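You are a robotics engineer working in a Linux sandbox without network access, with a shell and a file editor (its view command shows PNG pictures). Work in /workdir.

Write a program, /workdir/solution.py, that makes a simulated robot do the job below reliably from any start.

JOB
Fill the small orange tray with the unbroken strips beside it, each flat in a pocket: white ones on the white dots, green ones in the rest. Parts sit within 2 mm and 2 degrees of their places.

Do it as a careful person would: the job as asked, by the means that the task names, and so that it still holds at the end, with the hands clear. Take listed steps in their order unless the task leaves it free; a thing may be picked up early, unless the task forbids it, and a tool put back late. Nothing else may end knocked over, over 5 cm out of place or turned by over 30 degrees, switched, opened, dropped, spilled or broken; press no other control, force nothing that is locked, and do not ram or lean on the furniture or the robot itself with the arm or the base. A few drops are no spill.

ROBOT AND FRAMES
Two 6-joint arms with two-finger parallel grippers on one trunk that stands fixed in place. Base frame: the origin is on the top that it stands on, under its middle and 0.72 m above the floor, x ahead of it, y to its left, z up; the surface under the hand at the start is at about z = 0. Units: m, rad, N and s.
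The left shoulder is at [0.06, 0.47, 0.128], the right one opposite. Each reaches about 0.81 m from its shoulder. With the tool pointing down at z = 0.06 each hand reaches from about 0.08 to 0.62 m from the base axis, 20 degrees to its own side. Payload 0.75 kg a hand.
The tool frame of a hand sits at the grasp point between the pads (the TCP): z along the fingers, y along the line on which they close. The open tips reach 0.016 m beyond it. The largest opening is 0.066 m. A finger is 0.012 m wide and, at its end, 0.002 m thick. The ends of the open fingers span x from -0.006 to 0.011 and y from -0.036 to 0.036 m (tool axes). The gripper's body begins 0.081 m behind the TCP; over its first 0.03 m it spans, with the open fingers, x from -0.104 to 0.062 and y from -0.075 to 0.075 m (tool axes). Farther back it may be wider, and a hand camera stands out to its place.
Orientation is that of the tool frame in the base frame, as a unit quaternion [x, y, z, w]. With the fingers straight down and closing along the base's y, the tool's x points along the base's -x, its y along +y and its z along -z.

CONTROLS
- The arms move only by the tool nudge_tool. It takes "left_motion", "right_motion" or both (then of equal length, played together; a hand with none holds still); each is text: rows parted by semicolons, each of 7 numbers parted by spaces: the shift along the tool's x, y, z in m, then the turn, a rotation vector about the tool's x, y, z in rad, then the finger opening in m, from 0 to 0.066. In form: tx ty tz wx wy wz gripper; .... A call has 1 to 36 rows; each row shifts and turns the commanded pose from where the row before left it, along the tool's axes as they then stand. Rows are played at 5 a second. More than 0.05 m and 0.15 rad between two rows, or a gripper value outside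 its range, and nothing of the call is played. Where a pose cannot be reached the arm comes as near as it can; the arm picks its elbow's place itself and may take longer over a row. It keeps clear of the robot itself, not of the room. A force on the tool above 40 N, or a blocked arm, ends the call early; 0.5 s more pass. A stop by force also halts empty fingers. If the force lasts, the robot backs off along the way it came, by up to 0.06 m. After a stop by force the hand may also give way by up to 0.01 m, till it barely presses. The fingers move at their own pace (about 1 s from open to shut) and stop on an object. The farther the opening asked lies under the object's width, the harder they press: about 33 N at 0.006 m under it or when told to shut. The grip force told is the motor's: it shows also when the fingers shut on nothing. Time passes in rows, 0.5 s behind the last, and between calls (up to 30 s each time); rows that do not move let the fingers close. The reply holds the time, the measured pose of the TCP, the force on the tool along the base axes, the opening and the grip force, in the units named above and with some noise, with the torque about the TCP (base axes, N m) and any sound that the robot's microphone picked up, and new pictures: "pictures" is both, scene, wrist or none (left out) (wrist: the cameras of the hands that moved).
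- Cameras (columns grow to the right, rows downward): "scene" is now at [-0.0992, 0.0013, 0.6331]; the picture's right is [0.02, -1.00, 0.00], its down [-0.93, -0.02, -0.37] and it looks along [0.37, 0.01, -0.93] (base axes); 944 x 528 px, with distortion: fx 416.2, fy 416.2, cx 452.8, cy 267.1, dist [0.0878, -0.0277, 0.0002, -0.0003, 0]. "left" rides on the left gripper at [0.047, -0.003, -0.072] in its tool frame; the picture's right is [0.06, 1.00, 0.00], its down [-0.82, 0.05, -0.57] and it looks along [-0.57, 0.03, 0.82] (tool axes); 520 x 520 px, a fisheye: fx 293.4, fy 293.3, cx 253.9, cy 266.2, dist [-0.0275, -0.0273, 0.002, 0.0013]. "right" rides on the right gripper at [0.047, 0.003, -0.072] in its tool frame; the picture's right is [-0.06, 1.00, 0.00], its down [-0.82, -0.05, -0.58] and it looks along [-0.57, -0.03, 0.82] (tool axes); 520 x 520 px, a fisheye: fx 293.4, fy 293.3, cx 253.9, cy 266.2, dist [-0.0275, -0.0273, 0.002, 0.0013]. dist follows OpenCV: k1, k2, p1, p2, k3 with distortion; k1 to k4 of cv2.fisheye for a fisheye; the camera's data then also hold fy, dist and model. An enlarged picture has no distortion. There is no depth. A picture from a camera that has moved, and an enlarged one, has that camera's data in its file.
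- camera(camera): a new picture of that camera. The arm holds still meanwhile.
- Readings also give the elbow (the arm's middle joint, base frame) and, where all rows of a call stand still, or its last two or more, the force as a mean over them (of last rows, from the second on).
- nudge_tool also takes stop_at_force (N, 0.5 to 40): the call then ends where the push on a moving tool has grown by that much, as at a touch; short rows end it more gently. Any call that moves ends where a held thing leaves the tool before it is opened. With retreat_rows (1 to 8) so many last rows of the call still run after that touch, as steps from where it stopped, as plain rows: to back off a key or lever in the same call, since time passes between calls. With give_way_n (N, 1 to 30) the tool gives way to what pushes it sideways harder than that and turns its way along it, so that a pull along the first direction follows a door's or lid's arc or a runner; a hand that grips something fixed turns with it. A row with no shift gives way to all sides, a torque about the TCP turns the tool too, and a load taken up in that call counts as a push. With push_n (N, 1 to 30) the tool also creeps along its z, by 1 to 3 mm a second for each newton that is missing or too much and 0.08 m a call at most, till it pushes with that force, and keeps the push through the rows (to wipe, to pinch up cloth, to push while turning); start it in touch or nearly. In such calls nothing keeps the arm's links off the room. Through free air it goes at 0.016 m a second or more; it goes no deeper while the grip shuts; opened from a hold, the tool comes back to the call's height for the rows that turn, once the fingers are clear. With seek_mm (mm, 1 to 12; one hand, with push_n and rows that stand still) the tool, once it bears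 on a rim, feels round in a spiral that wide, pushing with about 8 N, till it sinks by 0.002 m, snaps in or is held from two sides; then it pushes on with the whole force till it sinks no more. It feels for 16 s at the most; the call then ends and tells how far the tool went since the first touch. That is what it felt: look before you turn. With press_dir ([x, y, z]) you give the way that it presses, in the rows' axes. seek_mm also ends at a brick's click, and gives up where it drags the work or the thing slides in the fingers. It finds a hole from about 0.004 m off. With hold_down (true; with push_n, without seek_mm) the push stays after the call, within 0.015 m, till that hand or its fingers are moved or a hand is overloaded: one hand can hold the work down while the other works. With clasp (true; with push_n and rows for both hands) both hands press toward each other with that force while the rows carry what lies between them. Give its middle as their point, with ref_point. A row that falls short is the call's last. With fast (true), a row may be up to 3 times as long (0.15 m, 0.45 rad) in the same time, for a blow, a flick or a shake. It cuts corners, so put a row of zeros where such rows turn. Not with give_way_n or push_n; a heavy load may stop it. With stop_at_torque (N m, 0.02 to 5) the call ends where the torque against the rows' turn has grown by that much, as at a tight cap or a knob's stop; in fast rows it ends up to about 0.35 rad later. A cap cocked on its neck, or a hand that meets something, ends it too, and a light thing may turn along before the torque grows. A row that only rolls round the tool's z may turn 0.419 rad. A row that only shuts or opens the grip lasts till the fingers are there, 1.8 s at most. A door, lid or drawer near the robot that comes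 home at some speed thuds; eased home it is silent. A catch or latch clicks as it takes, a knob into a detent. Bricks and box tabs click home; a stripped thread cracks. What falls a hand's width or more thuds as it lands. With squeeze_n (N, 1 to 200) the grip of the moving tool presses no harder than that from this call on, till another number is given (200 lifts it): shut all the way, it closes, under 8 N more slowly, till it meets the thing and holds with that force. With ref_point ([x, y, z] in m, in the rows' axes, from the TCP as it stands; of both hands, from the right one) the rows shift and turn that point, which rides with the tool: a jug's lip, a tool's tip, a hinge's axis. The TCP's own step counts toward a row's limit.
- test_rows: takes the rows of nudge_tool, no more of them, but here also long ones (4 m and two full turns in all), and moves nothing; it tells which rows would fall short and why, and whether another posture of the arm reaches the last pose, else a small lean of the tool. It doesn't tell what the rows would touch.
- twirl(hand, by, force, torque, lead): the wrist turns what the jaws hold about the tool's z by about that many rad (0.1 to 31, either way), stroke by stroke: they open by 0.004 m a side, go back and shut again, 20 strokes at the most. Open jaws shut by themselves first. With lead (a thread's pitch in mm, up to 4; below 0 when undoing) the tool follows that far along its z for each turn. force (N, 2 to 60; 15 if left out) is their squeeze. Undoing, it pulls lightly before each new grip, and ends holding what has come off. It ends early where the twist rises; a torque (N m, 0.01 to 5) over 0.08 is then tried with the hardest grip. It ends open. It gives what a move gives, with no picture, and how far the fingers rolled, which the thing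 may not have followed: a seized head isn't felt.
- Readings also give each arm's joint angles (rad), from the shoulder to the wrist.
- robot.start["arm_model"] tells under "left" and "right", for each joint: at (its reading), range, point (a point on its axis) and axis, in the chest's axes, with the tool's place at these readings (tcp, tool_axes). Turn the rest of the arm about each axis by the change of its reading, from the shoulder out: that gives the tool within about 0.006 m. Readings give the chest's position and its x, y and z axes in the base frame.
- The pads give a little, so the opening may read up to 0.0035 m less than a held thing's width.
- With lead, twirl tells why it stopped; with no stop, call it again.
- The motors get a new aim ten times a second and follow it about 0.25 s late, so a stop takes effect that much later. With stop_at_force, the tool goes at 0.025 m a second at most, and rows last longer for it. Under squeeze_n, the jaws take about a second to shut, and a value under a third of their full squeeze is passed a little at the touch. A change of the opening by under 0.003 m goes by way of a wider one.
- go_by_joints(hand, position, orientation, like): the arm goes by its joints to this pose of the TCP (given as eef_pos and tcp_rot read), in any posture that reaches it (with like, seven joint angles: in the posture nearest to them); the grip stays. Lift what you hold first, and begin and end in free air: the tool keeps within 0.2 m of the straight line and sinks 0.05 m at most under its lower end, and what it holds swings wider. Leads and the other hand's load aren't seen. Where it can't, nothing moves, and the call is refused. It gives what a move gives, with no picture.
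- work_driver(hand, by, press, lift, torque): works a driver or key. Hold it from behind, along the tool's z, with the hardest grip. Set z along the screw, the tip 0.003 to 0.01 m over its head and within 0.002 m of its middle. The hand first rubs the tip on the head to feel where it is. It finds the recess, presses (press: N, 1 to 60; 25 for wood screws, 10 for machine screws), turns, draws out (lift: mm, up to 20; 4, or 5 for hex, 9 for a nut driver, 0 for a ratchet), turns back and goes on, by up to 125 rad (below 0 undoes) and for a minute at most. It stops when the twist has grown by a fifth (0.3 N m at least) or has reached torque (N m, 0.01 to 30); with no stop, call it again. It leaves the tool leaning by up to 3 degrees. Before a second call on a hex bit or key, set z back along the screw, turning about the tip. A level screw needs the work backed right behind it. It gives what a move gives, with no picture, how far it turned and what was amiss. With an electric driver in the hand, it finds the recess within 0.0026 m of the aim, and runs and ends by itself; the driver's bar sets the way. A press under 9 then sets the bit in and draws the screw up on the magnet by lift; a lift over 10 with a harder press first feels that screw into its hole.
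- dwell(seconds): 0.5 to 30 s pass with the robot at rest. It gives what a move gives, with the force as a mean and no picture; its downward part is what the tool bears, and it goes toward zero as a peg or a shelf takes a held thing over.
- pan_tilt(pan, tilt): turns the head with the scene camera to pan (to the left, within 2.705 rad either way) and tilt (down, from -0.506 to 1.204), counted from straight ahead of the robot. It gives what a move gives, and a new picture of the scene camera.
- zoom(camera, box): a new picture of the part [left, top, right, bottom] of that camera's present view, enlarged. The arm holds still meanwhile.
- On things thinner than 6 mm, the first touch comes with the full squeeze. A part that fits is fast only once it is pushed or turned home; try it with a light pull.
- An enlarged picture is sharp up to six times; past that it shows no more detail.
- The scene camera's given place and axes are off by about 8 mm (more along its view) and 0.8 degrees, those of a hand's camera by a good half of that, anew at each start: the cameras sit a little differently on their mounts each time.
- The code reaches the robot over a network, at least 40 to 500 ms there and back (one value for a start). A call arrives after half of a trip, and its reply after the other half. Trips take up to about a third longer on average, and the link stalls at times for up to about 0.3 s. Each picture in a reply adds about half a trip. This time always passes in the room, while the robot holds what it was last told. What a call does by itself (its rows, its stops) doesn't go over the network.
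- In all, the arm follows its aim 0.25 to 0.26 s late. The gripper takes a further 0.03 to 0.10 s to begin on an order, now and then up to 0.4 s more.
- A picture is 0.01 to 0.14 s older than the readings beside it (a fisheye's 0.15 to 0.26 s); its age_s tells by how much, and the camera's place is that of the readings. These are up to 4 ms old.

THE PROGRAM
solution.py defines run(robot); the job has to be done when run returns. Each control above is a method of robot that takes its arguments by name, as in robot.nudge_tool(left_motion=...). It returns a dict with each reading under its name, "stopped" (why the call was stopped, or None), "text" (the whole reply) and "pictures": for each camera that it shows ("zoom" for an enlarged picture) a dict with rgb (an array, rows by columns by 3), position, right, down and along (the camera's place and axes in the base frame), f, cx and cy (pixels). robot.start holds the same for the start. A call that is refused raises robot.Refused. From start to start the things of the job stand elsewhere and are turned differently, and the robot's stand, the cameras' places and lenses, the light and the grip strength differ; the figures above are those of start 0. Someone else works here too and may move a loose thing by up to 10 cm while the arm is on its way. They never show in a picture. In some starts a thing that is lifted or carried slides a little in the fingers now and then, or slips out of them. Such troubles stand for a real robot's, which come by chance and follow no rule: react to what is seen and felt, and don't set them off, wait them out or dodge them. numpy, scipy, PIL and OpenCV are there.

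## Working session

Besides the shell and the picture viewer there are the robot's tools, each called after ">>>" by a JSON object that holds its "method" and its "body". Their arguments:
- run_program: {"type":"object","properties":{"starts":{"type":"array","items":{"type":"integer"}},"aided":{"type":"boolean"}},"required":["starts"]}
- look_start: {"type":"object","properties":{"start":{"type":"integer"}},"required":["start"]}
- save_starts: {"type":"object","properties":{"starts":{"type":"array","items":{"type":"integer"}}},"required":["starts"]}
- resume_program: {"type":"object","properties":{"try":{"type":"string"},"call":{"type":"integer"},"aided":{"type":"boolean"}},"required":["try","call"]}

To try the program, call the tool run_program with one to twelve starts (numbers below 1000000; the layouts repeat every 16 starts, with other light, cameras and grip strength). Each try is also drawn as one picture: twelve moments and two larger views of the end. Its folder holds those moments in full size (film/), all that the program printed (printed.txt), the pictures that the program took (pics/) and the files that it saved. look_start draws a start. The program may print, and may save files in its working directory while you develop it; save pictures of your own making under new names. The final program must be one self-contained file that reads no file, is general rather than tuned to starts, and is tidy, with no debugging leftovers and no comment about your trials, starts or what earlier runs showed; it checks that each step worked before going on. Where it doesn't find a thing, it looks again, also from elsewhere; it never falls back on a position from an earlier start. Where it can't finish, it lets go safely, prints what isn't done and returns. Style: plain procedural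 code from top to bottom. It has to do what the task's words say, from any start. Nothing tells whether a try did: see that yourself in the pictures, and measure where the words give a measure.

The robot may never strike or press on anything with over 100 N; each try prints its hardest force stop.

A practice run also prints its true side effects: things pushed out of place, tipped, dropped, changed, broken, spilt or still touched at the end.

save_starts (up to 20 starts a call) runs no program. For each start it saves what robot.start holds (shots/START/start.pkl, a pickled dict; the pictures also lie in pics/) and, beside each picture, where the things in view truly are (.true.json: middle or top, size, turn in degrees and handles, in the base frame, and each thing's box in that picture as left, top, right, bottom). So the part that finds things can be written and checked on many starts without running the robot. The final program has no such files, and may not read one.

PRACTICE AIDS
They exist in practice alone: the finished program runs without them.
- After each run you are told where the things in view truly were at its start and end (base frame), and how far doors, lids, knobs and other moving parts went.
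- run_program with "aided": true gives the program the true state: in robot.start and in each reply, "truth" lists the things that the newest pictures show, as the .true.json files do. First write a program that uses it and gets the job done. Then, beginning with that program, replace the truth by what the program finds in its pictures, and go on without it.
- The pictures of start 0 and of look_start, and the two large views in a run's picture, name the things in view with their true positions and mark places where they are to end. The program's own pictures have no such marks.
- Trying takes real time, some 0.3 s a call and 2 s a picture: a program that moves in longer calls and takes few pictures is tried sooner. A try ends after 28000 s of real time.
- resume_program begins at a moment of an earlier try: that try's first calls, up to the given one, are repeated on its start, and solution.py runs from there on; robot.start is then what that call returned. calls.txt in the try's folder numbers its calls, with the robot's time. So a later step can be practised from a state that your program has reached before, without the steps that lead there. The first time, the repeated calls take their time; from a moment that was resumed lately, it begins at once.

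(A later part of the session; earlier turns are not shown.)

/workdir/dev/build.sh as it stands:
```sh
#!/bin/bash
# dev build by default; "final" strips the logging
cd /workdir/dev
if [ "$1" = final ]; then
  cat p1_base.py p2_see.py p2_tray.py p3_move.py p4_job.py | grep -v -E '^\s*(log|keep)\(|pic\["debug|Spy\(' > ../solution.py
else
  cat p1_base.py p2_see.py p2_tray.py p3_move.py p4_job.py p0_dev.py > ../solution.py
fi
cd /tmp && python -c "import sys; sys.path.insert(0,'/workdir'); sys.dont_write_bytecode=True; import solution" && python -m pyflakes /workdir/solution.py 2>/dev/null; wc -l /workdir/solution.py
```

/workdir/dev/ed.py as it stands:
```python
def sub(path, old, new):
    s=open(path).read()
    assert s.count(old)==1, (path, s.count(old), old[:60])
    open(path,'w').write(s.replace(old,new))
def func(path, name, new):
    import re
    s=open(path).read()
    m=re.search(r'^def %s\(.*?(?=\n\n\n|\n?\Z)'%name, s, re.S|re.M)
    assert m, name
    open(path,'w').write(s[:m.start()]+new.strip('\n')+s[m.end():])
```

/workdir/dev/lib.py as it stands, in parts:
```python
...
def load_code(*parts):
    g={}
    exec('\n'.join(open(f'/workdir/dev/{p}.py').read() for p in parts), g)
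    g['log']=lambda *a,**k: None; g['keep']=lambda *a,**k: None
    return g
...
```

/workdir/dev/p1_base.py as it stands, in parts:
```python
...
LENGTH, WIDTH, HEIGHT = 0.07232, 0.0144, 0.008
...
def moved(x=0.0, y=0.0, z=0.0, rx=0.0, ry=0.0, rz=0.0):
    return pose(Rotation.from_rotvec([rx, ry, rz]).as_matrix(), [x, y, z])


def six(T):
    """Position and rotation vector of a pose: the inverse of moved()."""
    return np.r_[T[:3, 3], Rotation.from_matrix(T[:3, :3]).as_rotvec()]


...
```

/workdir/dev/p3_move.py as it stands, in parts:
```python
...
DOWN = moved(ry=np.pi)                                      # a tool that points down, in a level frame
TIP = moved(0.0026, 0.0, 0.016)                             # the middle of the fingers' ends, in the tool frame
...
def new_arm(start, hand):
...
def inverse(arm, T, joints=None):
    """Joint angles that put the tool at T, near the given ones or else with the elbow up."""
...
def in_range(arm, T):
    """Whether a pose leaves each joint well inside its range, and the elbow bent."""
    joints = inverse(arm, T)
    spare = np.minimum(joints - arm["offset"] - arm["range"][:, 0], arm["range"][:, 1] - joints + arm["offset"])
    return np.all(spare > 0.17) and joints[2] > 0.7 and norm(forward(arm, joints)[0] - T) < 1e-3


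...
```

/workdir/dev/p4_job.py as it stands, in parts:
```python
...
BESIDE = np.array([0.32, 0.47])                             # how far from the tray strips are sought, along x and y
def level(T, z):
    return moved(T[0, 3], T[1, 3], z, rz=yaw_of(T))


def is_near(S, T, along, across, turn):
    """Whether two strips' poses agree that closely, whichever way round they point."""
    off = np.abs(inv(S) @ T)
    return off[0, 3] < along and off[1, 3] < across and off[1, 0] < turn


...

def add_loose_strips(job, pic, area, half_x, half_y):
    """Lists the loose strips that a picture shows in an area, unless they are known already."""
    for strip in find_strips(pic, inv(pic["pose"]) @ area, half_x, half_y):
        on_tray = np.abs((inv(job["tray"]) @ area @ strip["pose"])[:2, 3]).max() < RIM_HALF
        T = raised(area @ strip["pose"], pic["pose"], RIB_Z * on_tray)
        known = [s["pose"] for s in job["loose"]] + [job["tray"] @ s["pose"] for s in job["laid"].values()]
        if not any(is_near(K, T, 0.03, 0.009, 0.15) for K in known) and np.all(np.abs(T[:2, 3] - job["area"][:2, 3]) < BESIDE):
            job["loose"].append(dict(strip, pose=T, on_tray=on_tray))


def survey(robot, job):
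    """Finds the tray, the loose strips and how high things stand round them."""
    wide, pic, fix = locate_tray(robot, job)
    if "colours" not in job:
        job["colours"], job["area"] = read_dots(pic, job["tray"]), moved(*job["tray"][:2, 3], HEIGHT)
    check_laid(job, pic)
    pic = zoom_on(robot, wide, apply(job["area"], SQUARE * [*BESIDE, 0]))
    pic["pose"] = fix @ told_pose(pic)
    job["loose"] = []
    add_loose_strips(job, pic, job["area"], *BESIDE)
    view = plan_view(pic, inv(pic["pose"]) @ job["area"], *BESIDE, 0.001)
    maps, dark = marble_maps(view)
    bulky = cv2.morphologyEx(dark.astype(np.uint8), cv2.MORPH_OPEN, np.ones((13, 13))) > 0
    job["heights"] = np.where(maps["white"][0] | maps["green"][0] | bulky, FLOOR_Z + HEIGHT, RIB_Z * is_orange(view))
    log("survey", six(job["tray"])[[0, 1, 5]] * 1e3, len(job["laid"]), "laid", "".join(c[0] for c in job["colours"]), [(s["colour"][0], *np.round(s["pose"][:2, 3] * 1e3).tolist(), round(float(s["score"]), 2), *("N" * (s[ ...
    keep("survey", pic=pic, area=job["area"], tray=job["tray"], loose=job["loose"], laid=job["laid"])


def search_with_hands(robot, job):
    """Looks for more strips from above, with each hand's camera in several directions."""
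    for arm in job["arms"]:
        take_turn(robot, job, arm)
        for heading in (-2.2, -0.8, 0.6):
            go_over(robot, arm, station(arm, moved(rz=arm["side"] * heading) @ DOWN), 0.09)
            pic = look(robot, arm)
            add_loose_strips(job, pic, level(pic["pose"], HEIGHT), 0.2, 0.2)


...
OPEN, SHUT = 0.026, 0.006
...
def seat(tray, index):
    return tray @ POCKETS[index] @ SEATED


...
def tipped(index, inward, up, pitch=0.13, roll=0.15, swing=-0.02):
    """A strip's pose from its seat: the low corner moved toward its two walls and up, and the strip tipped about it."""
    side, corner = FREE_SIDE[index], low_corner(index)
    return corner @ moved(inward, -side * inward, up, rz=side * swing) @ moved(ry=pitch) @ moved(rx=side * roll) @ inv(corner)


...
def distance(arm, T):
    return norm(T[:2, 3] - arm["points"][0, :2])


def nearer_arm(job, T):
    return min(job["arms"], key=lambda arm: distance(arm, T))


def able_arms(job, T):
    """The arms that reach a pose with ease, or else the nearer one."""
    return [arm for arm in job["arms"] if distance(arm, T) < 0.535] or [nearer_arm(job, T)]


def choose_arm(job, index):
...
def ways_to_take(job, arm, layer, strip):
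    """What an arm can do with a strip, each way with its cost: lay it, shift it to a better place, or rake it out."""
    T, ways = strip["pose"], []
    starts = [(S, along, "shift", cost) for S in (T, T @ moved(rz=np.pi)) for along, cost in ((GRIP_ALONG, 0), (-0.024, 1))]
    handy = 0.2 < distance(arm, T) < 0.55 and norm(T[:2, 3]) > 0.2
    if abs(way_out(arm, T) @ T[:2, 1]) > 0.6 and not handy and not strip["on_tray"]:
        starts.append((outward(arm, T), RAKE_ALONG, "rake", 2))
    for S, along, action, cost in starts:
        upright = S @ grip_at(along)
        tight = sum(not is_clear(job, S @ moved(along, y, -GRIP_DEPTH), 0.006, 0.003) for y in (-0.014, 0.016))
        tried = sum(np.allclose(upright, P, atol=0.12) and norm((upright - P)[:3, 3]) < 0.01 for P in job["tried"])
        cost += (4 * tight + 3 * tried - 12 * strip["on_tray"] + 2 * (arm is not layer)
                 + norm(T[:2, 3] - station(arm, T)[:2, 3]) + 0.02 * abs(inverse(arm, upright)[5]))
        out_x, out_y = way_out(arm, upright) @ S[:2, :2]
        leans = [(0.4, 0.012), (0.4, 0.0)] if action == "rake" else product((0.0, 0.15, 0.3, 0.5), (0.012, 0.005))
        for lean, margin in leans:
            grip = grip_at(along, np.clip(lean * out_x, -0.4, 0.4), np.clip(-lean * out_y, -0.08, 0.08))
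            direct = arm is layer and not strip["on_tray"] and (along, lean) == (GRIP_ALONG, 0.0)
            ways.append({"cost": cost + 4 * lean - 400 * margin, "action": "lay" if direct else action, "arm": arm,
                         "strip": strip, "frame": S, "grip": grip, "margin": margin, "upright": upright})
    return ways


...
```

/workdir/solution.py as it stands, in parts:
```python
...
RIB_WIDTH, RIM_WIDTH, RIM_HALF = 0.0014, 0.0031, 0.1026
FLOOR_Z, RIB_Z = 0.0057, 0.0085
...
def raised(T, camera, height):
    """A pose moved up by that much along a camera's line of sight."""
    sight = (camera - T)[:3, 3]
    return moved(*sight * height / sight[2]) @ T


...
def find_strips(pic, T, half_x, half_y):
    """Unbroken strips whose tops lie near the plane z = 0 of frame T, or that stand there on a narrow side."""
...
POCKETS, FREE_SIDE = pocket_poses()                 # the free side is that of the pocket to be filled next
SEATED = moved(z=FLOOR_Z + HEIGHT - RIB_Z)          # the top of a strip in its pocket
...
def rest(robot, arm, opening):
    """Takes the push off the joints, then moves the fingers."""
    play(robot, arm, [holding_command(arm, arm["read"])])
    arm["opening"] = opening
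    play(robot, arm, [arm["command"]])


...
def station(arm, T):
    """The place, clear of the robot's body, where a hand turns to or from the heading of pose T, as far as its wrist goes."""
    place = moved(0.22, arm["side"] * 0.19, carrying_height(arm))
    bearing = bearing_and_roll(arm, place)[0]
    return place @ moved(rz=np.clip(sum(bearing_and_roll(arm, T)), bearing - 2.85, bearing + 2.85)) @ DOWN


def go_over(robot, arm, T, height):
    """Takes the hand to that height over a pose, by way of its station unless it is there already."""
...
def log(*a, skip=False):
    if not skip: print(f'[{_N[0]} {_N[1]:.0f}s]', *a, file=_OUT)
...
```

```bash
cd /workdir/dev; grep -E "TROUBLE" ../runs/019_start30/out.txt | cut -c1-100; grep -m1 survey ../runs/019_start30/out.txt | cut -c1-600; ls ../shots | head -3; cat > t_far.py <<'E'
from lib import *
G=load_code('p1_base','p2_see','p2_tray','p3_move','p4_job'); globals().update(G)
start=pickle.load(open('/workdir/shots/0/start.pkl','rb'))
arms=[new_arm(start,h) for h in ('left','right')]
job=dict(arms=arms,tried=[],tray=moved(0.165,0.005),area=moved(0.165,0.005,HEIGHT),heights=np.zeros((941,641)))
print(arms[0]['range'].T)
for y in (0.0,-0.04,-0.08):
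  for x in (0.38,0.40,0.42,0.44,0.46,0.48):
    row=[]
    for yaw in np.radians(np.arange(0,180,22.5)):
        strip=dict(pose=moved(x,y,HEIGHT,rz=yaw),on_tray=False,colour='green',width=WIDTH)
        ways=[w for arm in able_arms(job,strip['pose']) for w in ways_to_take(job,arm,arms[1],strip)]
        for w in sorted(ways,key=lambda w:w['cost']):
            if in_range(w['arm'],w['frame']@w['grip']):
                g=six(w['grip']@TIP@DOWN); q=inverse(w['arm'],w['frame']@w['grip']); row.append(f"{w['action'][0]}{g[0]*1e3:.0f}/{g[4]:.1f}/e{q[2]:.1f}"); break
        else: row.append('--')
    print(x,y,' '.join(f'{r:14}' for r in row))
E
python t_far.py
```

```text
[434 772s] TROUBLE a move ended early
[453 806s] TROUBLE something holds the hand back
[5 5s] survey [161.7  -0.4  23.2] 0 laid gwgwggwgwggwgwg [('w', 342.0, -132.0, 1.0), ('w', 274.0, 200.0, 1.0), ('w', 128.0, -244.0, 1.0), ('w', 14.0, -206.0, 1.0), ('w', 4.0, -146.0, 1.0), ('w', -34.0, 274.0, 1.0), ('g', 328.0, -26.0, 1.0), ('g', 2.0, 206.0, 1.0), ('g', -26.0, 118.0, 1.0), ('g', 216.0, -224.0, 1.0), ('g', 58.0, -326.0, 1.0), ('g', 214.0, 198.0, 1.0), ('g', 258.0, 328.0, 0.99), ('g', 158.0, -302.0, 0.99), ('g', 116.0, 178.0, 0.99)]
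0
1
10
[[-3.1 -1.8  0.  -3.1 -1.8 -3.1]
 [ 3.1  1.2  3.1  3.1  2.2  3.1]]
0.38 0.0 s29/-0.0/e1.0  s29/-0.0/e0.7  s29/-0.0/e0.8  s29/-0.0/e1.0  s29/-0.0/e1.1  s29/-0.1/e0.8  s29/-0.1/e0.8  s29/-0.0/e1.1 
0.4 0.0 s29/-0.0/e0.9  s29/-0.0/e0.8  s29/-0.0/e0.7  s29/-0.0/e0.9  s29/-0.0/e1.0  s29/-0.1/e0.7  s29/-0.1/e0.7  s29/-0.0/e1.0 
0.42 0.0 s29/-0.0/e0.8  s29/0.0/e0.8   s29/-0.0/e0.7  s29/-0.0/e0.7  s29/-0.0/e0.8  s29/-0.0/e0.9  s-24/-0.0/e0.8 s29/-0.0/e0.9 
0.44 0.0 s29/0.1/e0.9   s29/0.0/e0.7   --             s29/0.1/e0.8   s29/0.1/e1.0   s29/-0.0/e0.8  s29/-0.3/e0.8  s29/-0.0/e0.7 
0.46 0.0 s29/0.1/e0.8   --             --             s29/0.1/e0.7   s29/0.1/e0.9   s29/0.1/e1.0   s-24/-0.1/e0.9 s29/0.1/e0.9  
0.48 0.0 s29/0.2/e0.8   --             --             --             s29/0.1/e0.7   s29/0.1/e0.8   s-24/-0.1/e0.7 s29/0.1/e0.8  
0.38 -0.04 l29/-0.0/e1.0  l29/-0.0/e0.9  l29/-0.0/e0.8  l29/-0.0/e0.8  l29/-0.0/e0.9  l29/-0.0/e1.0  l29/-0.0/e1.1  l29/-0.0/e1.0 
0.4 -0.04 l29/-0.0/e0.8  l29/-0.0/e0.7  s29/-0.1/e1.0  l29/-0.0/e0.7  l29/-0.0/e0.8  l29/-0.0/e0.9  l29/-0.0/e1.0  l29/-0.0/e0.9 
0.42 -0.04 l29/-0.0/e1.1  l29/-0.0/e1.1  s29/-0.1/e0.9  l29/-0.0/e1.1  l29/-0.0/e1.1  l29/-0.0/e0.7  l29/-0.0/e0.9  l29/-0.0/e0.8 
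0.44 -0.04 l29/-0.0/e1.0  l29/-0.0/e1.0  s29/-0.1/e0.8  l29/-0.0/e1.0  l29/-0.0/e1.0  l29/-0.0/e0.9  l29/-0.0/e0.7  l29/-0.0/e0.9 
0.46 -0.04 l29/-0.0/e0.9  l29/-0.0/e0.9  s-24/-0.0/e0.9 l29/-0.0/e0.9  l29/-0.0/e0.9  l29/-0.0/e0.8  s29/-0.0/e0.8  l29/-0.0/e0.7 
0.48 -0.04 s29/0.1/e1.0   l29/-0.0/e0.8  s29/-0.3/e0.8  l29/-0.0/e0.8  l29/-0.0/e0.7  s29/0.1/e0.8   --             s29/0.0/e0.8  
0.38 -0.08 l29/-0.0/e1.2  l29/-0.0/e1.1  l29/-0.0/e1.1  l29/-0.0/e1.1  l29/-0.0/e1.2  l29/-0.0/e1.2  l29/-0.0/e1.3  l29/-0.0/e1.3 
0.4 -0.08 l29/-0.0/e1.1  l29/-0.0/e1.0  l29/-0.0/e1.0  l29/-0.0/e1.0  l29/-0.0/e1.1  l29/-0.0/e1.1  l29/-0.0/e1.2  l29/-0.0/e1.2 
0.42 -0.08 l29/-0.0/e1.0  l29/-0.0/e0.9  l29/-0.0/e0.9  l29/-0.0/e0.9  l29/-0.0/e1.0  l29/-0.0/e1.0  l29/-0.0/e1.1  l29/-0.0/e1.1 
0.44 -0.08 l29/-0.0/e0.8  l29/-0.0/e0.8  l29/-0.0/e0.7  l29/-0.0/e0.8  l29/-0.0/e0.8  l29/-0.0/e0.9  l29/-0.0/e1.0  l29/-0.0/e0.9 
0.46 -0.08 l29/-0.0/e1.1  l29/-0.0/e1.2  s29/-0.1/e0.9  l29/-0.0/e1.2  l29/-0.0/e1.1  l29/-0.0/e0.8  l29/-0.0/e0.9  l29/-0.0/e0.8 
0.48 -0.08 l29/-0.0/e1.0  l29/-0.0/e1.1  s29/-0.1/e0.8  l29/-0.0/e1.0  l29/-0.0/e1.0  l29/-0.0/e0.9  l29/-0.0/e0.8  l29/-0.0/e0.9 
```

```bash
cd /workdir/dev; cat > x8.py <<'E'
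from ed import *
J='p4_job.py'
sub(J,'''        cost += (4 * tight + 3 * tried - 12 * strip["on_tray"] + 2 * (arm is not layer)
                 + norm(''','''        stretch = max(distance(arm, upright) - 0.5, 0)
        cost += (4 * tight + 3 * tried - 12 * strip["on_tray"] + 2 * (arm is not layer) + 10 * stretch
                 + norm(''')
func(J,'able_arms','''def able_arms(job, T):
    """The arms that reach a pose with ease, or else about as well as the nearer one."""
    limit = max(0.535, distance(nearer_arm(job, T), T) + 0.025)
    return [arm for arm in job["arms"] if distance(arm, T) < limit]
''')
E
python x8.py; ./build.sh; cat > p9_fault.py <<'E'


# dev-only recovery practice: the harness itself lets go of some strips in the wrong place and spoils beliefs
MOST_TROUBLES = 20
_done = set()
_lay, _fill = lay, fill
def fill(robot, job, index):
    if index == 2 and 'tray' not in _done:
        _done.add('tray'); log('FAULT tray belief'); job['tray'] = moved(0.04, -0.05) @ job['tray'] @ moved(rz=0.08)
    if index == 5 and 'hide' not in _done:
        _done.add('hide'); log('FAULT hide'); job['loose'] = []
    _fill(robot, job, index)
def lay(robot, job, arm, index):
    rng = np.random.default_rng(int(abs(robot.start['pictures']['scene']['position'][0]) * 1e7) + index)
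    phase = int(abs(robot.start['pictures']['scene']['position'][0]) * 1e4) % 3
    if index % 3 == phase and index not in _done:
        _done.add(index)
        kind = rng.choice(['hover', 'tray', 'table', 'rolled', 'rolled'])
        T = seat(job['tray'], index) @ tipped(index, -0.003, 0.0) @ arm['strip']['grip']
        if kind == 'hover': go_over(robot, arm, T, 0.02)
        elif kind == 'tray': go_over(robot, arm, moved(0.01, arm['side'] * rng.uniform(0.01, 0.06)) @ T, 0.028)
        elif kind == 'table': go_over(robot, arm, station(arm, T), 0.0)
        else: go_over(robot, arm, moved(0.3, arm['side'] * 0.16, 0.03, rz=arm['side'] * 0.7) @ moved(rx=arm['side'] * 0.75) @ arm['strip']['grip'], 0.015)
        log('FAULT', kind)
        rest(robot, arm, 0.02); rest(robot, arm, SHUT)
    _lay(robot, job, arm, index)
E
cat p9_fault.py >> ../solution.py
```

```text
1146 /workdir/solution.py
```

>>> {"method": "run_program", "body": {"starts": [28,18,20,22,23,25], "aided": true}}

```text
start 28: the program ran to its end; ended at 1256 s after 642 calls; force stops 0; side effects: none; picture: runs/022_start28/film.png
truly, at the start (base frame, m): marble strip middle [0.109, 0.205, 0.004], turned -88.0 degrees; marble strip middle [0.253, 0.189, 0.004], turned -112.0 degrees; marble strip middle [0.353, -0.051, 0.004], turned 6.0 degrees; marble strip middle [0.216, -0.158, 0.004], turned 11.0 degrees; marble strip middle [0.127, -0.253, 0.004], turned 6.0 degrees; marble strip middle [0.213, -0.301, 0.004], turned -6.0 degrees; marble strip middle [0.036, -0.141, 0.004], turned -2.0 degrees; marble strip middle [0.142, 0.173, 0.004], turned -90.0 degrees; marble strip middle [0.092, 0.347, 0.004], turned -84.0 degrees; marble strip middle [0.062, 0.187,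 0.004], turned -87.0 degrees; marble strip middle [0.18, 0.184, 0.004], turned -85.0 degrees; marble strip middle [0.193, -0.21, 0.004], turned 0.0 degrees; marble strip middle [0.01, -0.254, 0.004], turned 3.0 degrees; marble strip middle [0.093, -0.184, 0.004], turned -5.0 degrees; marble strip middle [0.199, 0.274, 0.004], turned -108.0 degrees; empty tray middle [0.472, -0.402, 0.003], turned 1.0 degrees
truly, at the end (base frame, m): marble strip middle [0.165, 0.078, 0.01], turned 137.0 degrees; marble strip middle [0.189, 0.078, 0.01], turned -43.0 degrees; marble strip middle [0.168, -0.029, 0.01], turned 137.0 degrees; marble strip middle [0.154, 0.025, 0.01], turned 47.0 degrees; marble strip middle [0.12, -0.03, 0.01], turned -43.0 degrees; marble strip middle [0.178, 0.026, 0.01], turned -133.0 degrees; marble strip middle [0.192, -0.028, 0.01], turned 136.0 degrees; marble strip middle [0.226, 0.026, 0.01], turned 47.0 degrees; marble strip middle [0.141, 0.076, 0.01], turned 136.0 degrees; marble strip middle [0.118, 0.075, 0.01], turned -43.0 degrees; marble strip middle [0.131, 0.023, 0.01], turned 47.0 degrees; marble strip middle [0.202, 0.026, 0.01], turned 47.0 degrees; marble strip middle [0.215, -0.027, 0.01], turned 137.0 degrees; marble strip middle [0.144, -0.029, 0.01], turned -43.0 degrees; marble strip middle [0.213, 0.079, 0.01], turned 137.0 degrees; laid stone strip middle [0.424, 0.442, 0.008], turned 48.0 degrees
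Looking again: the strip isn't where it was
Looking again: the strip isn't where it was
Looking again: the strip isn't where it was
Looking again: the strip isn't where it was
Looking again: the strip isn't where it was
All pockets are filled.

start 18: the program ran to its end; ended at 1557 s after 630 calls; force stops 0; side effects: none; picture: runs/022_start18/film.png
truly, at the start (base frame, m): marble strip middle [0.135, 0.213, 0.004], turned -105.0 degrees; marble strip middle [0.189, 0.182, 0.004], turned -109.0 degrees; marble strip middle [0.259, -0.134, 0.004], turned 12.0 degrees; marble strip middle [0.233, -0.202, 0.004], turned -10.0 degrees; marble strip middle [0.123, -0.249, 0.004], turned 29.0 degrees; marble strip middle [0.22, -0.281, 0.004], turned 1.0 degrees; marble strip middle [0.036, -0.148, 0.004], turned 17.0 degrees; marble strip middle [0.057, 0.168, 0.004], turned -83.0 degrees; marble strip middle [0.081, 0.343, 0.004], turned -97.0 degrees; marble strip middle [0.013, 0.164, 0.004], turned -79.0 degrees; marble strip middle [0.237, 0.306, 0.004], turned -101.0 degrees; marble strip middle [0.132, -0.181, 0.004], turned 1.0 degrees; marble strip middle [0.007, -0.269, 0.004], turned -8.0 degrees; marble strip middle [0.028, -0.214, 0.004], turned 9.0 degrees; marble strip middle [0.296, 0.176, 0.004], turned -84.0 degrees; laid stone strip middle [0.424, 0.442, 0.008], turned 48.0 degrees
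truly, at the end (base frame, m): marble strip middle [0.128, 0.018, 0.01], turned 47.0 degrees; marble strip middle [0.186, 0.072, 0.01], turned 136.0 degrees; marble strip middle [0.118, -0.035, 0.01], turned -44.0 degrees; marble strip middle [0.152, 0.019, 0.01], turned 47.0 degrees; marble strip middle [0.212, -0.032, 0.01], turned -44.0 degrees; marble strip middle [0.165, -0.034, 0.01], turned 137.0 degrees; marble strip middle [0.142, -0.034, 0.01], turned -43.0 degrees; marble strip middle [0.21, 0.073, 0.01], turned 136.0 degrees; marble strip middle [0.138, 0.071, 0.01], turned -44.0 degrees; marble strip middle [0.162, 0.071, 0.01], turned 137.0 degrees; marble strip middle [0.223, 0.02, 0.01], turned -133.0 degrees; marble strip middle [0.199, 0.02, 0.01], turned 46.0 degrees; marble strip middle [0.114, 0.07, 0.01], turned -43.0 degrees; marble strip middle [0.188, -0.034, 0.01], turned -43.0 degrees; marble strip middle [0.175, 0.02, 0.01], turned -134.0 degrees; laid stone strip middle [0.424, 0.442, 0.008], turned 48.0 degrees
Looking again: the strip slipped out
Looking again: the tray has moved
Looking again: the strip slipped out
Looking again: something holds the hand back
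Looking again: the strip slipped out
Looking again: the strip slipped out
Looking again: the strip slipped out
Looking again: something holds the hand back
All pockets are filled.

start 20: the program ran to its end; ended at 1214 s after 561 calls; force stops 0; side effects: none; picture: runs/022_start20/film.png
truly, at the start (base frame, m): marble strip middle [0.127, 0.206, 0.004], turned -74.0 degrees; marble strip middle [0.274, 0.186, 0.004], turned -120.0 degrees; marble strip middle [0.237, -0.143, 0.004], turned 10.0 degrees; marble strip middle [0.24, -0.208, 0.004], turned -4.0 degrees; marble strip middle [0.174, -0.302, 0.004], turned 11.0 degrees; marble strip middle [0.233, -0.249, 0.004], turned -1.0 degrees; marble strip middle [0.008, -0.14, 0.004], turned -2.0 degrees; marble strip middle [0.06, 0.175, 0.004], turned -108.0 degrees; marble strip middle [0.065, 0.339, 0.004], turned -114.0 degrees; marble strip middle [0.009, 0.153, 0.004], turned -81.0 degrees; marble strip middle [0.25, 0.327, 0.004], turned -101.0 degrees; marble strip middle [0.13, -0.22, 0.004], turned 11.0 degrees; marble strip middle [0.078, -0.287, 0.004], turned 2.0 degrees; marble strip middle [0.041, -0.245, 0.004], turned -18.0 degrees; marble strip middle [0.224, 0.234, 0.004], turned -90.0 degrees; small pattern tray middle [0.165, 0.005, 0.004], turned -89.0 degrees
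truly, at the end (base frame, m): marble strip middle [0.223, 0.024, 0.01], turned 48.0 degrees; marble strip middle [0.185, 0.075, 0.01], turned -42.0 degrees; marble strip middle [0.12, -0.035, 0.01], turned -42.0 degrees; marble strip middle [0.152, 0.02, 0.01], turned -131.0 degrees; marble strip middle [0.167, -0.032, 0.01], turned -41.0 degrees; marble strip middle [0.175, 0.021, 0.01], turned 48.0 degrees; marble strip middle [0.191, -0.031, 0.01], turned -42.0 degrees; marble strip middle [0.208, 0.076, 0.01], turned 138.0 degrees; marble strip middle [0.137, 0.071, 0.01], turned 139.0 degrees; marble strip middle [0.113, 0.071, 0.01], turned 138.0 degrees; marble strip middle [0.16, 0.073, 0.01], turned 139.0 degrees; marble strip middle [0.199, 0.023, 0.01], turned 48.0 degrees; marble strip middle [0.214, -0.03, 0.01], turned -42.0 degrees; marble strip middle [0.144, -0.033, 0.01], turned 138.0 degrees; marble strip middle [0.128, 0.018, 0.01], turned 48.0 degrees; laid stone strip middle [0.424, 0.442, 0.008], turned 48.0 degrees
Looking again: the strip slipped out
Looking again: the strip isn't where it was
Looking again: the strip slipped out
Looking again: the strip slipped out
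Looking again: the strip slipped out
All pockets are filled.

start 22: the program ran to its end; ended at 1582 s after 685 calls; force stops 0; side effects: none; picture: runs/022_start22/film.png
truly, at the start (base frame, m): marble strip middle [0.13, 0.2, 0.004], turned -102.0 degrees; marble strip middle [0.173, 0.191, 0.004], turned -89.0 degrees; marble strip middle [0.337, -0.098, 0.004], turned -28.0 degrees; marble strip middle [0.23, -0.177, 0.004], turned 21.0 degrees; marble strip middle [0.125, -0.28, 0.004], turned 21.0 degrees; marble strip middle [0.222, -0.247, 0.004], turned -7.0 degrees; marble strip middle [0.0, -0.131, 0.004], turned 10.0 degrees; marble strip middle [0.071, 0.163, 0.004], turned -86.0 degrees; marble strip middle [-0.03, 0.167, 0.004], turned -90.0 degrees; marble strip middle [0.019, 0.117, 0.004], turned -88.0 degrees; marble strip middle [0.264, 0.274, 0.004], turned -70.0 degrees; marble strip middle [0.116, -0.184, 0.004], turned 1.0 degrees; marble strip middle [0.011, -0.271, 0.004], turned -23.0 degrees; marble strip middle [-0.001, -0.201, 0.004], turned 19.0 degrees; marble strip middle [0.19, 0.296, 0.004], turned -61.0 degrees; laid stone strip middle [0.424, 0.442, 0.008], turned 48.0 degrees
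truly, at the end (base frame, m): marble strip middle [0.126, 0.016, 0.01], turned 47.0 degrees; marble strip middle [0.187, -0.036, 0.01], turned 136.0 degrees; marble strip middle [0.163, -0.037, 0.01], turned -43.0 degrees; marble strip middle [0.15, 0.017, 0.01], turned 47.0 degrees; marble strip middle [0.116, -0.038, 0.01], turned -44.0 degrees; marble strip middle [0.174, 0.017, 0.01], turned 47.0 degrees; marble strip middle [0.137, 0.069, 0.01], turned -44.0 degrees; marble strip middle [0.161, 0.069, 0.01], turned -44.0 degrees; marble strip middle [0.184, 0.07, 0.01], turned -44.0 degrees; marble strip middle [0.113, 0.068, 0.01], turned -44.0 degrees; marble strip middle [0.221, 0.018, 0.01], turned 46.0 degrees; marble strip middle [0.197, 0.018, 0.01], turned 46.0 degrees; marble strip middle [0.211, -0.036, 0.01], turned 136.0 degrees; marble strip middle [0.139, -0.037, 0.01], turned -43.0 degrees; marble strip middle [0.208, 0.071, 0.01], turned 136.0 degrees; laid stone strip middle [0.424, 0.442, 0.008], turned 48.0 degrees
Looking again: the strip slipped out
Looking again: the tray has moved
Looking again: the strip slipped out
Looking again: the strip slipped out
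Looking again: the strip slipped out
Looking again: the strip slipped out
All pockets are filled.

start 23: the program ran to its end; ended at 1592 s after 703 calls; force stops 0; side effects: none; picture: runs/022_start23/film.png
truly, at the start (base frame, m): marble strip middle [0.136, 0.174, 0.004], turned -74.0 degrees; marble strip middle [0.256, 0.19, 0.004], turned -108.0 degrees; marble strip middle [0.245, -0.134, 0.004], turned 4.0 degrees; marble strip middle [0.33, -0.074, 0.004], turned 14.0 degrees; marble strip middle [0.13, -0.298, 0.004], turned -2.0 degrees; marble strip middle [0.36, -0.144, 0.004], turned -25.0 degrees; marble strip middle [-0.001, -0.168, 0.004], turned -1.0 degrees; marble strip middle [-0.022, 0.151, 0.004], turned -85.0 degrees; marble strip middle [0.058, 0.225, 0.004], turned -72.0 degrees; marble strip middle [0.014, 0.187, 0.004], turned -84.0 degrees; marble strip middle [0.12, 0.332, 0.004], turned -51.0 degrees; marble strip middle [0.22, -0.192, 0.004], turned 1.0 degrees; marble strip middle [0.002, -0.244, 0.004], turned 10.0 degrees; marble strip middle [0.107, -0.225, 0.004], turned 11.0 degrees; marble strip middle [0.212, 0.327, 0.004], turned -88.0 degrees; laid stone strip middle [0.435, 0.232, 0.008], turned 48.0 degrees
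truly, at the end (base frame, m): marble strip middle [0.124, 0.006, 0.01], turned -136.0 degrees; marble strip middle [0.195, 0.006, 0.01], turned 44.0 degrees; marble strip middle [0.111, -0.046, 0.01], turned -46.0 degrees; marble strip middle [0.135, -0.047, 0.01], turned -46.0 degrees; marble strip middle [0.171, 0.006, 0.01], turned 44.0 degrees; marble strip middle [0.159, -0.047, 0.01], turned 134.0 degrees; marble strip middle [0.183, -0.047, 0.01], turned 134.0 degrees; marble strip middle [0.113, 0.059, 0.01], turned -46.0 degrees; marble strip middle [0.137, 0.059, 0.01], turned 134.0 degrees; marble strip middle [0.16, 0.059, 0.01], turned 134.0 degrees; marble strip middle [0.208, 0.058, 0.01], turned 134.0 degrees; marble strip middle [0.148, 0.006, 0.01], turned 44.0 degrees; marble strip middle [0.206, -0.048, 0.01], turned 134.0 degrees; marble strip middle [0.184, 0.058, 0.01], turned 134.0 degrees; marble strip middle [0.219, 0.005, 0.01], turned 44.0 degrees; laid stone strip middle [0.424, 0.442, 0.008], turned 48.0 degrees
Looking again: the strip slipped out
Looking again: the tray has moved
Looking again: the strip isn't where it was
Looking again: something holds the hand back
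Looking again: the strip isn't where it was
Looking again: the strip isn't where it was
Looking again: the strip isn't where it was
All pockets are filled.

start 25: the program ran to its end; ended at 1486 s after 728 calls; force stops 0; side effects: none; picture: runs/022_start25/film.png
truly, at the start (base frame, m): marble strip middle [0.019, 0.1, 0.004], turned -80.0 degrees; marble strip middle [0.109, 0.194, 0.004], turned -82.0 degrees; marble strip middle [0.233, -0.151, 0.004], turned -28.0 degrees; marble strip middle [0.35, -0.081, 0.004], turned -13.0 degrees; marble strip middle [0.144, -0.269, 0.004], turned 4.0 degrees; marble strip middle [0.239, -0.215, 0.004], turned 13.0 degrees; marble strip middle [0.008, -0.117, 0.004], turned -7.0 degrees; marble strip middle [0.179, 0.185, 0.004], turned -121.0 degrees; marble strip middle [0.073, 0.344, 0.004], turned -82.0 degrees; marble strip middle [0.038, 0.191, 0.004], turned -79.0 degrees; marble strip middle [0.239, 0.316, 0.004], turned -60.0 degrees; marble strip middle [0.128, -0.195, 0.004], turned -18.0 degrees; marble strip middle [0.014, -0.275, 0.004], turned 16.0 degrees; marble strip middle [0.035, -0.202, 0.004], turned -17.0 degrees; marble strip middle [0.165, 0.269, 0.004], turned -58.0 degrees; small pattern tray middle [0.165, 0.005, 0.004], turned -89.0 degrees
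truly, at the end (base frame, m): marble strip middle [0.16, 0.07, 0.01], turned 136.0 degrees; marble strip middle [0.197, 0.018, 0.01], turned 47.0 degrees; marble strip middle [0.116, -0.037, 0.01], turned -44.0 degrees; marble strip middle [0.139, -0.037, 0.01], turned -43.0 degrees; marble strip middle [0.112, 0.069, 0.01], turned -44.0 degrees; marble strip middle [0.173, 0.018, 0.01], turned 47.0 degrees; marble strip middle [0.136, 0.069, 0.01], turned -44.0 degrees; marble strip middle [0.126, 0.016, 0.01], turned 47.0 degrees; marble strip middle [0.184, 0.07, 0.01], turned 136.0 degrees; marble strip middle [0.207, 0.071, 0.01], turned -44.0 degrees; marble strip middle [0.211, -0.034, 0.01], turned -44.0 degrees; marble strip middle [0.15, 0.017, 0.01], turned -133.0 degrees; marble strip middle [0.163, -0.036, 0.01], turned -43.0 degrees; marble strip middle [0.187, -0.036, 0.01], turned 136.0 degrees; marble strip middle [0.221, 0.019, 0.01], turned 47.0 degrees; laid stone strip middle [0.424, 0.442, 0.008], turned 48.0 degrees
Looking again: the strip isn't where it was
Looking again: the tray has moved
Looking again: the strip isn't where it was
Looking again: something holds the hand back
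Looking again: the strip isn't where it was
Looking again: the strip slipped out
Looking again: the strip isn't where it was
All pockets are filled.
```

```bash
cd /workdir/dev; for r in $(cd ../runs; ls -d 022_*); do echo "--- $r"; grep -E "TROUBLE|FAULT|REPLY|True" ../runs/$r/out.txt | tr -s ' ' | cut -c1-60 | tr '\n' ';'; echo; grep -A1 "FAULT hide" ../runs/$r/out.txt | tail -1 | cut -c1-120;  grep -B7 "holds the hand" ../runs/$r/out.txt | tr -s ' ' | cut -c1-120; done
```

```text
--- 022_start18
[50 116s] FAULT rolled;[56 129s] TROUBLE the strip slipped out;[84 192s] FAULT tray belief;[96 227s] TROUBLE the tray has moved;[165 401s] FAULT rolled;[171 411s] TROUBLE the strip slipped out;[197 477s] FAULT hide;[218 548s] TROUBLE something holds the hand back;[277 680s] FAULT rolled;[283 690s] TROUBLE the strip slipped out;[372 896s] FAULT hover;[378 904s] TROUBLE the strip slipped out;[505 1220s] FAULT hover;[511 1228s] TROUBLE the strip slipped out;[524 1270s] TROUBLE something holds the hand back;
[212 531s] pick right white [156.8  -2.6  22.9 734. ] cost -11.76 shift [29.   0.  -3.3  0.  -0.   0. ] 0.012
[212 531s] pick right white [156.8 -2.6 22.9 734. ] cost -11.76 shift [29. 0. -3.3 0. -0. 0. ] 0.012
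[214 539s] near [(array([ 10. , 10. , 104.7]), 0.0144, 0.83)]
[214 539s] free pitch [-9.6 2.9]
[214 539s] strip 2 0.001 [ 88.6 100. 75. 100. ] [ 3.6 1.1 -9.6 0. 0. -19.4]
[216 544s] settle [ 0.5 0.5 -5. ]
[217 546s] settle [-0.5 1.3 -5. ]
[218 548s] settle [-0.6 1.5 -5. ]
[218 548s] TROUBLE something holds the hand back
--
[517 1242s] pick left white [ 149.5 60.6 16.5 2356.2] cost -11.8 shift [29. 0. -3.3 0. -0. 0. ] 0.012
[520 1262s] near [(array([ 4. , 4. , 3089.2]), 0.0144, 0.95)]
[520 1262s] free pitch [ 2.1 121.9]
[520 1262s] strip SLOPED [100. 100. 100. 83.3] [ -0.2 -0.2 2.1 0. 121.9 27.3]
[522 1268s] settle [ 0.7 -0.4 -1.8]
[523 1269s] settle [ 0.9 -0.2 -1.8]
[524 1270s] settle [ 1. 0. -1.9]
[524 1270s] TROUBLE something holds the hand back
--- 022_start20
[59 127s] FAULT tray belief;[70 148s] FAULT table;[76 156s] TROUBLE the strip slipped out;[154 314s] FAULT hide;[177 384s] FAULT hover;[183 391s] TROUBLE the strip isn't where it was;[296 630s] FAULT hover;[302 637s] TROUBLE the strip slipped out;[411 871s] FAULT rolled;[418 888s] TROUBLE the strip slipped out;[523 1117s] FAULT rolled;[530 1134s] TROUBLE the strip slipped out;
[168 364s] pick right green [ 240.9 -142.1    8.   144.7] cost 0.07 lay [29.   0.  -3.3  0.  -0.   0. ] 0.012
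--- 022_start22
[24 52s] FAULT table;[30 60s] TROUBLE the strip slipped out;[83 177s] FAULT tray belief;[94 200s] TROUBLE the tray has moved;[141 310s] FAULT hover;[147 317s] TROUBLE the strip slipped out;[216 472s] FAULT hide;[303 701s] FAULT rolled;[309 712s] TROUBLE the strip slipped out;[393 892s] FAULT tray;[399 900s] TROUBLE the strip slipped out;[510 1154s] FAULT hover;[516 1162s] TROUBLE the strip slipped out;
[231 524s] pick right green [ 121.5 -275.3    8.   364.9] cost 0.15 lay [29.   0.  -3.3  0.  -0.   0. ] 0.012
--- 022_start23
[22 48s] FAULT rolled;[28 58s] TROUBLE the strip slipped out;[91 199s] FAULT tray belief;[104 226s] TROUBLE the tray has moved;[152 326s] FAULT hover;[158 334s] TROUBLE the strip isn't where it was;[237 515s] FAULT hide;[259 591s] TROUBLE something holds the hand back;[299 691s] FAULT tray;[305 698s] TROUBLE the strip isn't where it was;[427 988s] FAULT hover;[433 996s] TROUBLE the strip isn't where it was;[587 1328s] FAULT hover;[593 1336s] TROUBLE the strip isn't where it was;
[252 568s] pick right green [  220.2     6.1    16.5 -2489.5] cost -11.75 shift [29.   0.  -3.3  0.  -0.   0. ] 0.012
[252 568s] pick right green [ 220.2 6.1 16.5 -2489.5] cost -11.75 shift [29. 0. -3.3 0. -0. 0. ] 0.012
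[255 582s] near [(array([ -8. , -2. , 157.1]), 0.0144, 1.0)]
[255 582s] free pitch [-2.6 12.6]
[255 582s] strip 2 0.001 [ 97.7 100. 100. 100. ] [-0.5 -2.2 -2.6 -0. 0. 13.3]
[257 587s] settle [ 1.3 -0.7 -4.1]
[258 589s] settle [ 1.3 -0.9 -4.1]
[259 591s] settle [ 1.4 -1. -4. ]
[259 591s] TROUBLE something holds the hand back
--- 022_start25
[56 110s] FAULT tray;[62 116s] TROUBLE the strip isn't where it was;[126 230s] FAULT tray belief;[139 252s] TROUBLE the tray has moved;[211 405s] FAULT hover;[217 411s] TROUBLE the strip isn't where it was;[244 462s] TROUBLE something holds the hand back;[295 556s] FAULT hide;[366 700s] FAULT tray;[372 707s] TROUBLE the strip isn't where it was;[498 973s] FAULT table;[504 980s] TROUBLE the strip slipped out;[633 1260s] FAULT table;[639 1268s] TROUBLE the strip isn't where it was;
[310 604s] pick right green [ 232.7 -152.7    8.  -481.9] cost 0.07 lay [29.   0.  -3.3  0.  -0.   0. ] 0.012
[237 442s] pick left green [ 223.1 15. 16.5 -2303.8] cost -7.8 shift [29. 0. -3.3 0. -0. 0. ] 0.012
[240 455s] near [(array([ 4., -4., 0.]), 0.0144, 1.0)]
[240 455s] free pitch [ -1.9 -31.9]
[240 455s] strip 2 0.001 [100. 90.9 100. 100. ] [-0.8 0.2 -1.4 0. -0.1 -6.7]
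[242 459s] settle [-0. 1.1 -2.9]
[243 460s] settle [-0.1 1.3 -2.8]
[244 462s] settle [-0.1 1.4 -2.8]
[244 462s] TROUBLE something holds the hand back
--- 022_start28
[60 113s] FAULT tray belief;[75 138s] FAULT rolled;[81 149s] TROUBLE the strip isn't where it was;[182 342s] FAULT hide;[208 412s] FAULT rolled;[214 420s] TROUBLE the strip isn't where it was;[325 635s] FAULT tray;[331 641s] TROUBLE the strip isn't where it was;[445 868s] FAULT tray;[451 874s] TROUBLE the strip isn't where it was;[565 1100s] FAULT tray;[571 1106s] TROUBLE the strip isn't where it was;
[197 391s] pick right green [ 127.8 -251.6    8.   100.9] cost 0.13 lay [29.   0.  -3.3  0.  -0.   0. ] 0.012
```

>>> {"method": "save_starts", "body": {"starts": [28]}}

```text
shots/28: start.pkl, pics/000_scene.true.json, pics/000_right.true.json, pics/000_left.true.json
```

```bash
cd /workdir/dev; cat > x9.py <<'E'
from ed import *
J='p4_job.py'
sub(J,'''            add_loose_strips(job, pic, level(pic["pose"], HEIGHT), 0.2, 0.2)
''','''            job["loose"] += [s for s in new_strips(job, pic, level(pic["pose"], HEIGHT), 0.2, 0.2) if not s["on_tray"]]
''')
sub(J,'''Looks for more strips from above,''','''Looks for more strips on the table from above,''')
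func(J,'add_loose_strips','''def new_strips(job, pic, area, half_x, half_y):
    """The strips on or beside the tray that a picture shows in an area, and that aren't known yet."""
    known = [s["pose"] for s in job["loose"]] + [job["tray"] @ s["pose"] for s in job["laid"].values()]
    strips = []
    for strip in find_strips(pic, inv(pic["pose"]) @ area, half_x, half_y):
        on_tray = np.abs((inv(job["tray"]) @ area @ strip["pose"])[:2, 3]).max() < RIM_HALF
        T = raised(area @ strip["pose"], pic["pose"], RIB_Z * on_tray)
        if np.all(np.abs(T - job["area"])[:2, 3] < BESIDE) and not any(is_near(K, T, 0.03, 0.009, 0.15) for K in known):
            strips.append(dict(strip, pose=T, on_tray=on_tray))
    return strips
''')
sub(J,'''    add_loose_strips(job, pic, job["area"], *BESIDE)
''','''    job["loose"] += new_strips(job, pic, job["area"], *BESIDE)
''')
E
python x9.py; ./build.sh; python - <<'E'
import pickle
s=pickle.load(open('/workdir/shots/28/start.pkl','rb'))
import numpy as np, json
m=json.dumps({'arm_model':s['arm_model'],'chest position':s['chest position']},default=lambda a:np.array(a).tolist())
open('/workdir/dev/p9_resume.py','w').write('''

_new_arm, _survey, _fill = new_arm, survey, fill
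def new_arm(start, hand): return _new_arm(%s, hand)
def read_dots(pic, tray): return ['white' if c == 'w' else 'green' for c in 'gwgwggwgwggwgwg']
def survey(robot, job):
    if 'colours' not in job:
        for i in range(4): job['laid'][i] = dict(colour=read_dots(0, 0)[i], width=WIDTH, pose=POCKETS[i] @ SEATED)
    _survey(robot, job)
def fill(robot, job, index):
    if index > 4: job['troubles'] = 100; return
    _fill(robot, job, index)
'''%m)
E
cat p9_resume.py >> ../solution.py; sed -n '183,186p' ../runs/021_start28/calls.txt
```

```text
1148 /workdir/solution.py
183 362.5 s pan_tilt
184 362.9 s zoom
185 363.8 s zoom
186 365.6 s test_rows
```

>>> {"method": "resume_program", "body": {"try": "021_start28", "call": 183, "aided": true}}

```text
start 28: the program crashed; ended at 363 s after 0 calls; force stops 0; side effects: none; picture: runs/024_start28/film.png
truly, at the start (base frame, m): marble strip middle [0.109, 0.205, 0.004], turned -88.0 degrees; marble strip middle [0.253, 0.189, 0.004], turned -112.0 degrees; marble strip middle [0.353, -0.051, 0.004], turned 6.0 degrees; marble strip middle [0.216, -0.158, 0.004], turned 11.0 degrees; marble strip middle [0.127, -0.253, 0.004], turned 6.0 degrees; marble strip middle [0.213, -0.301, 0.004], turned -6.0 degrees; marble strip middle [0.036, -0.141, 0.004], turned -2.0 degrees; marble strip middle [0.142, 0.173, 0.004], turned -90.0 degrees; marble strip middle [0.092, 0.347, 0.004], turned -84.0 degrees; marble strip middle [0.062, 0.187, 0.004], turned -87.0 degrees; marble strip middle [0.18, 0.184, 0.004], turned -85.0 degrees; marble strip middle [0.193, -0.21, 0.004], turned 0.0 degrees; marble strip middle [0.01, -0.254, 0.004], turned 3.0 degrees; marble strip middle [0.093, -0.184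, 0.004], turned -5.0 degrees; marble strip middle [0.199, 0.274, 0.004], turned -108.0 degrees; empty tray middle [0.472, -0.402, 0.003], turned 1.0 degrees
truly, at the end (base frame, m): marble strip middle [0.109, 0.205, 0.004], turned -88.0 degrees; marble strip middle [0.253, 0.189, 0.004], turned -112.0 degrees; marble strip middle [0.353, -0.051, 0.004], turned 6.0 degrees; marble strip middle [0.151, 0.017, 0.01], turned 48.0 degrees; marble strip middle [0.127, -0.253, 0.004], turned 6.0 degrees; marble strip middle [0.185, -0.001, 0.021], turned -44.0 degrees; marble strip middle [0.036, -0.141, 0.004], turned -2.0 degrees; marble strip middle [0.175, 0.018, 0.01], turned 48.0 degrees; marble strip middle [0.092, 0.347, 0.004], turned -84.0 degrees; marble strip middle [0.062, 0.187, 0.004], turned -87.0 degrees; marble strip middle [0.127, 0.017, 0.01], turned 47.0 degrees; marble strip middle [0.198, 0.02, 0.01], turned -133.0 degrees; marble strip middle [0.01, -0.254, 0.004], turned 3.0 degrees; marble strip middle [0.093, -0.184, 0.004], turned -5.0 degrees; marble strip middle [0.203, 0.195, 0.004], turned 45.0 degrees; laid stone strip middle [0.424, 0.442, 0.008], turned 48.0 degrees
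d in ("left", "right")], "laid": {}, "tried": [], "troubles": 0}
                    ~~~~~~~^^^^^^^^^^^^^^^^^^^
  File "solution.py", line 1152, in new_arm
    def new_arm(start, hand): return _new_arm({"arm_model": {"left": {"at": [0.96953, 0.6805, 0.0, 0.53582, 0.00192, 1.94988, 0.9622], "range": [[-3.05433, 3.05433], [-1.81514, 1.22173], [0.0, 0.0], [0.03491, 3.10669], [-3.05433, 3.05433], [-1.8326, 2.19911], [-3.05433, 3.05433]], "point": [[0.06, 0.47, -0.048], [0.06, 0.47, 0.0], [0.06, 0.47, 0.0], [0.1929, 0.2762, 0.1958], [0.299, 0.1215, 0.2652], [0.3521, 0.0442, 0.2999], [0.3505, 0.0462, 0.1952]], "axis": [[0.0, 0.0, -1.0], [0.8247, 0.5656, 0.0], [0.0, 0.0, 0.0], [0.8247, 0.5656, 0.0], [-0.5304, 0.7734, -0.3472], [0.825, 0.5651, -0.0018], [0.0153, -0.0192, 0.9997]], "slides": [false, false, false, false, false, false, false], "tcp": [0.3491, 0.048, 0.1002], "tool_axes": [[-0.9999, 0.0072, 0.0147], [0.0075, 0.9998, 0.0191], [-0.0145, 0.0192, -0.9997]]}, "right": {"at": [0.46792, 0.00349, 0.0, 1.63747, -0.0007, 1.52001, 0.46321], "range": [[-3.05433, 3.05433], [-1.81514, 1.22173], [0.0, 0.0], [0.03491, 3.10669], [-3.05433, 3.05433], [-1.8326, 2.19911], [-3.05433, 3.05433]], "point": [[0.06, -0.47, -0.048], [0.06, -0.47, 0.0], [0.06, -0.47, 0.0], [0.1141, -0.4427, 0.2998], [0.2921, -0.3527, 0.2858], [0.3812, -0.3077, 0.2788], [0.3794, -0.3087, 0.1741]], "axis": [[0.0, 0.0, 1.0], [-0.451, 0.8925, 0.0], [0.0, 0.0, 0.0], [-0.451, 0.8925, 0.0], [0.8904, 0.4499, -0.07], [-0.451, 0.8925, -0.0006], [-0.0169, -0.0093, -0.9998]], "slides": [false, false, false, false, false, false, false], "tcp": [0.3779, -0.3096, 0.0791], "tool_axes": [[-0.9999, -0.0038, 0.0161], [-0.004, 1.0, -0.0092], [-0.0161, -0.0093, -0.9998]]}}, "chest position": [0.0001, -0.0, 0.128]}, hand)
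                                                                                                                                                                                                                                                                                                                                                                                                                                                                                                                                                                                                                                                               ^^^^^
NameError: name 'false' is not defined. Did you mean: 'False'?
```

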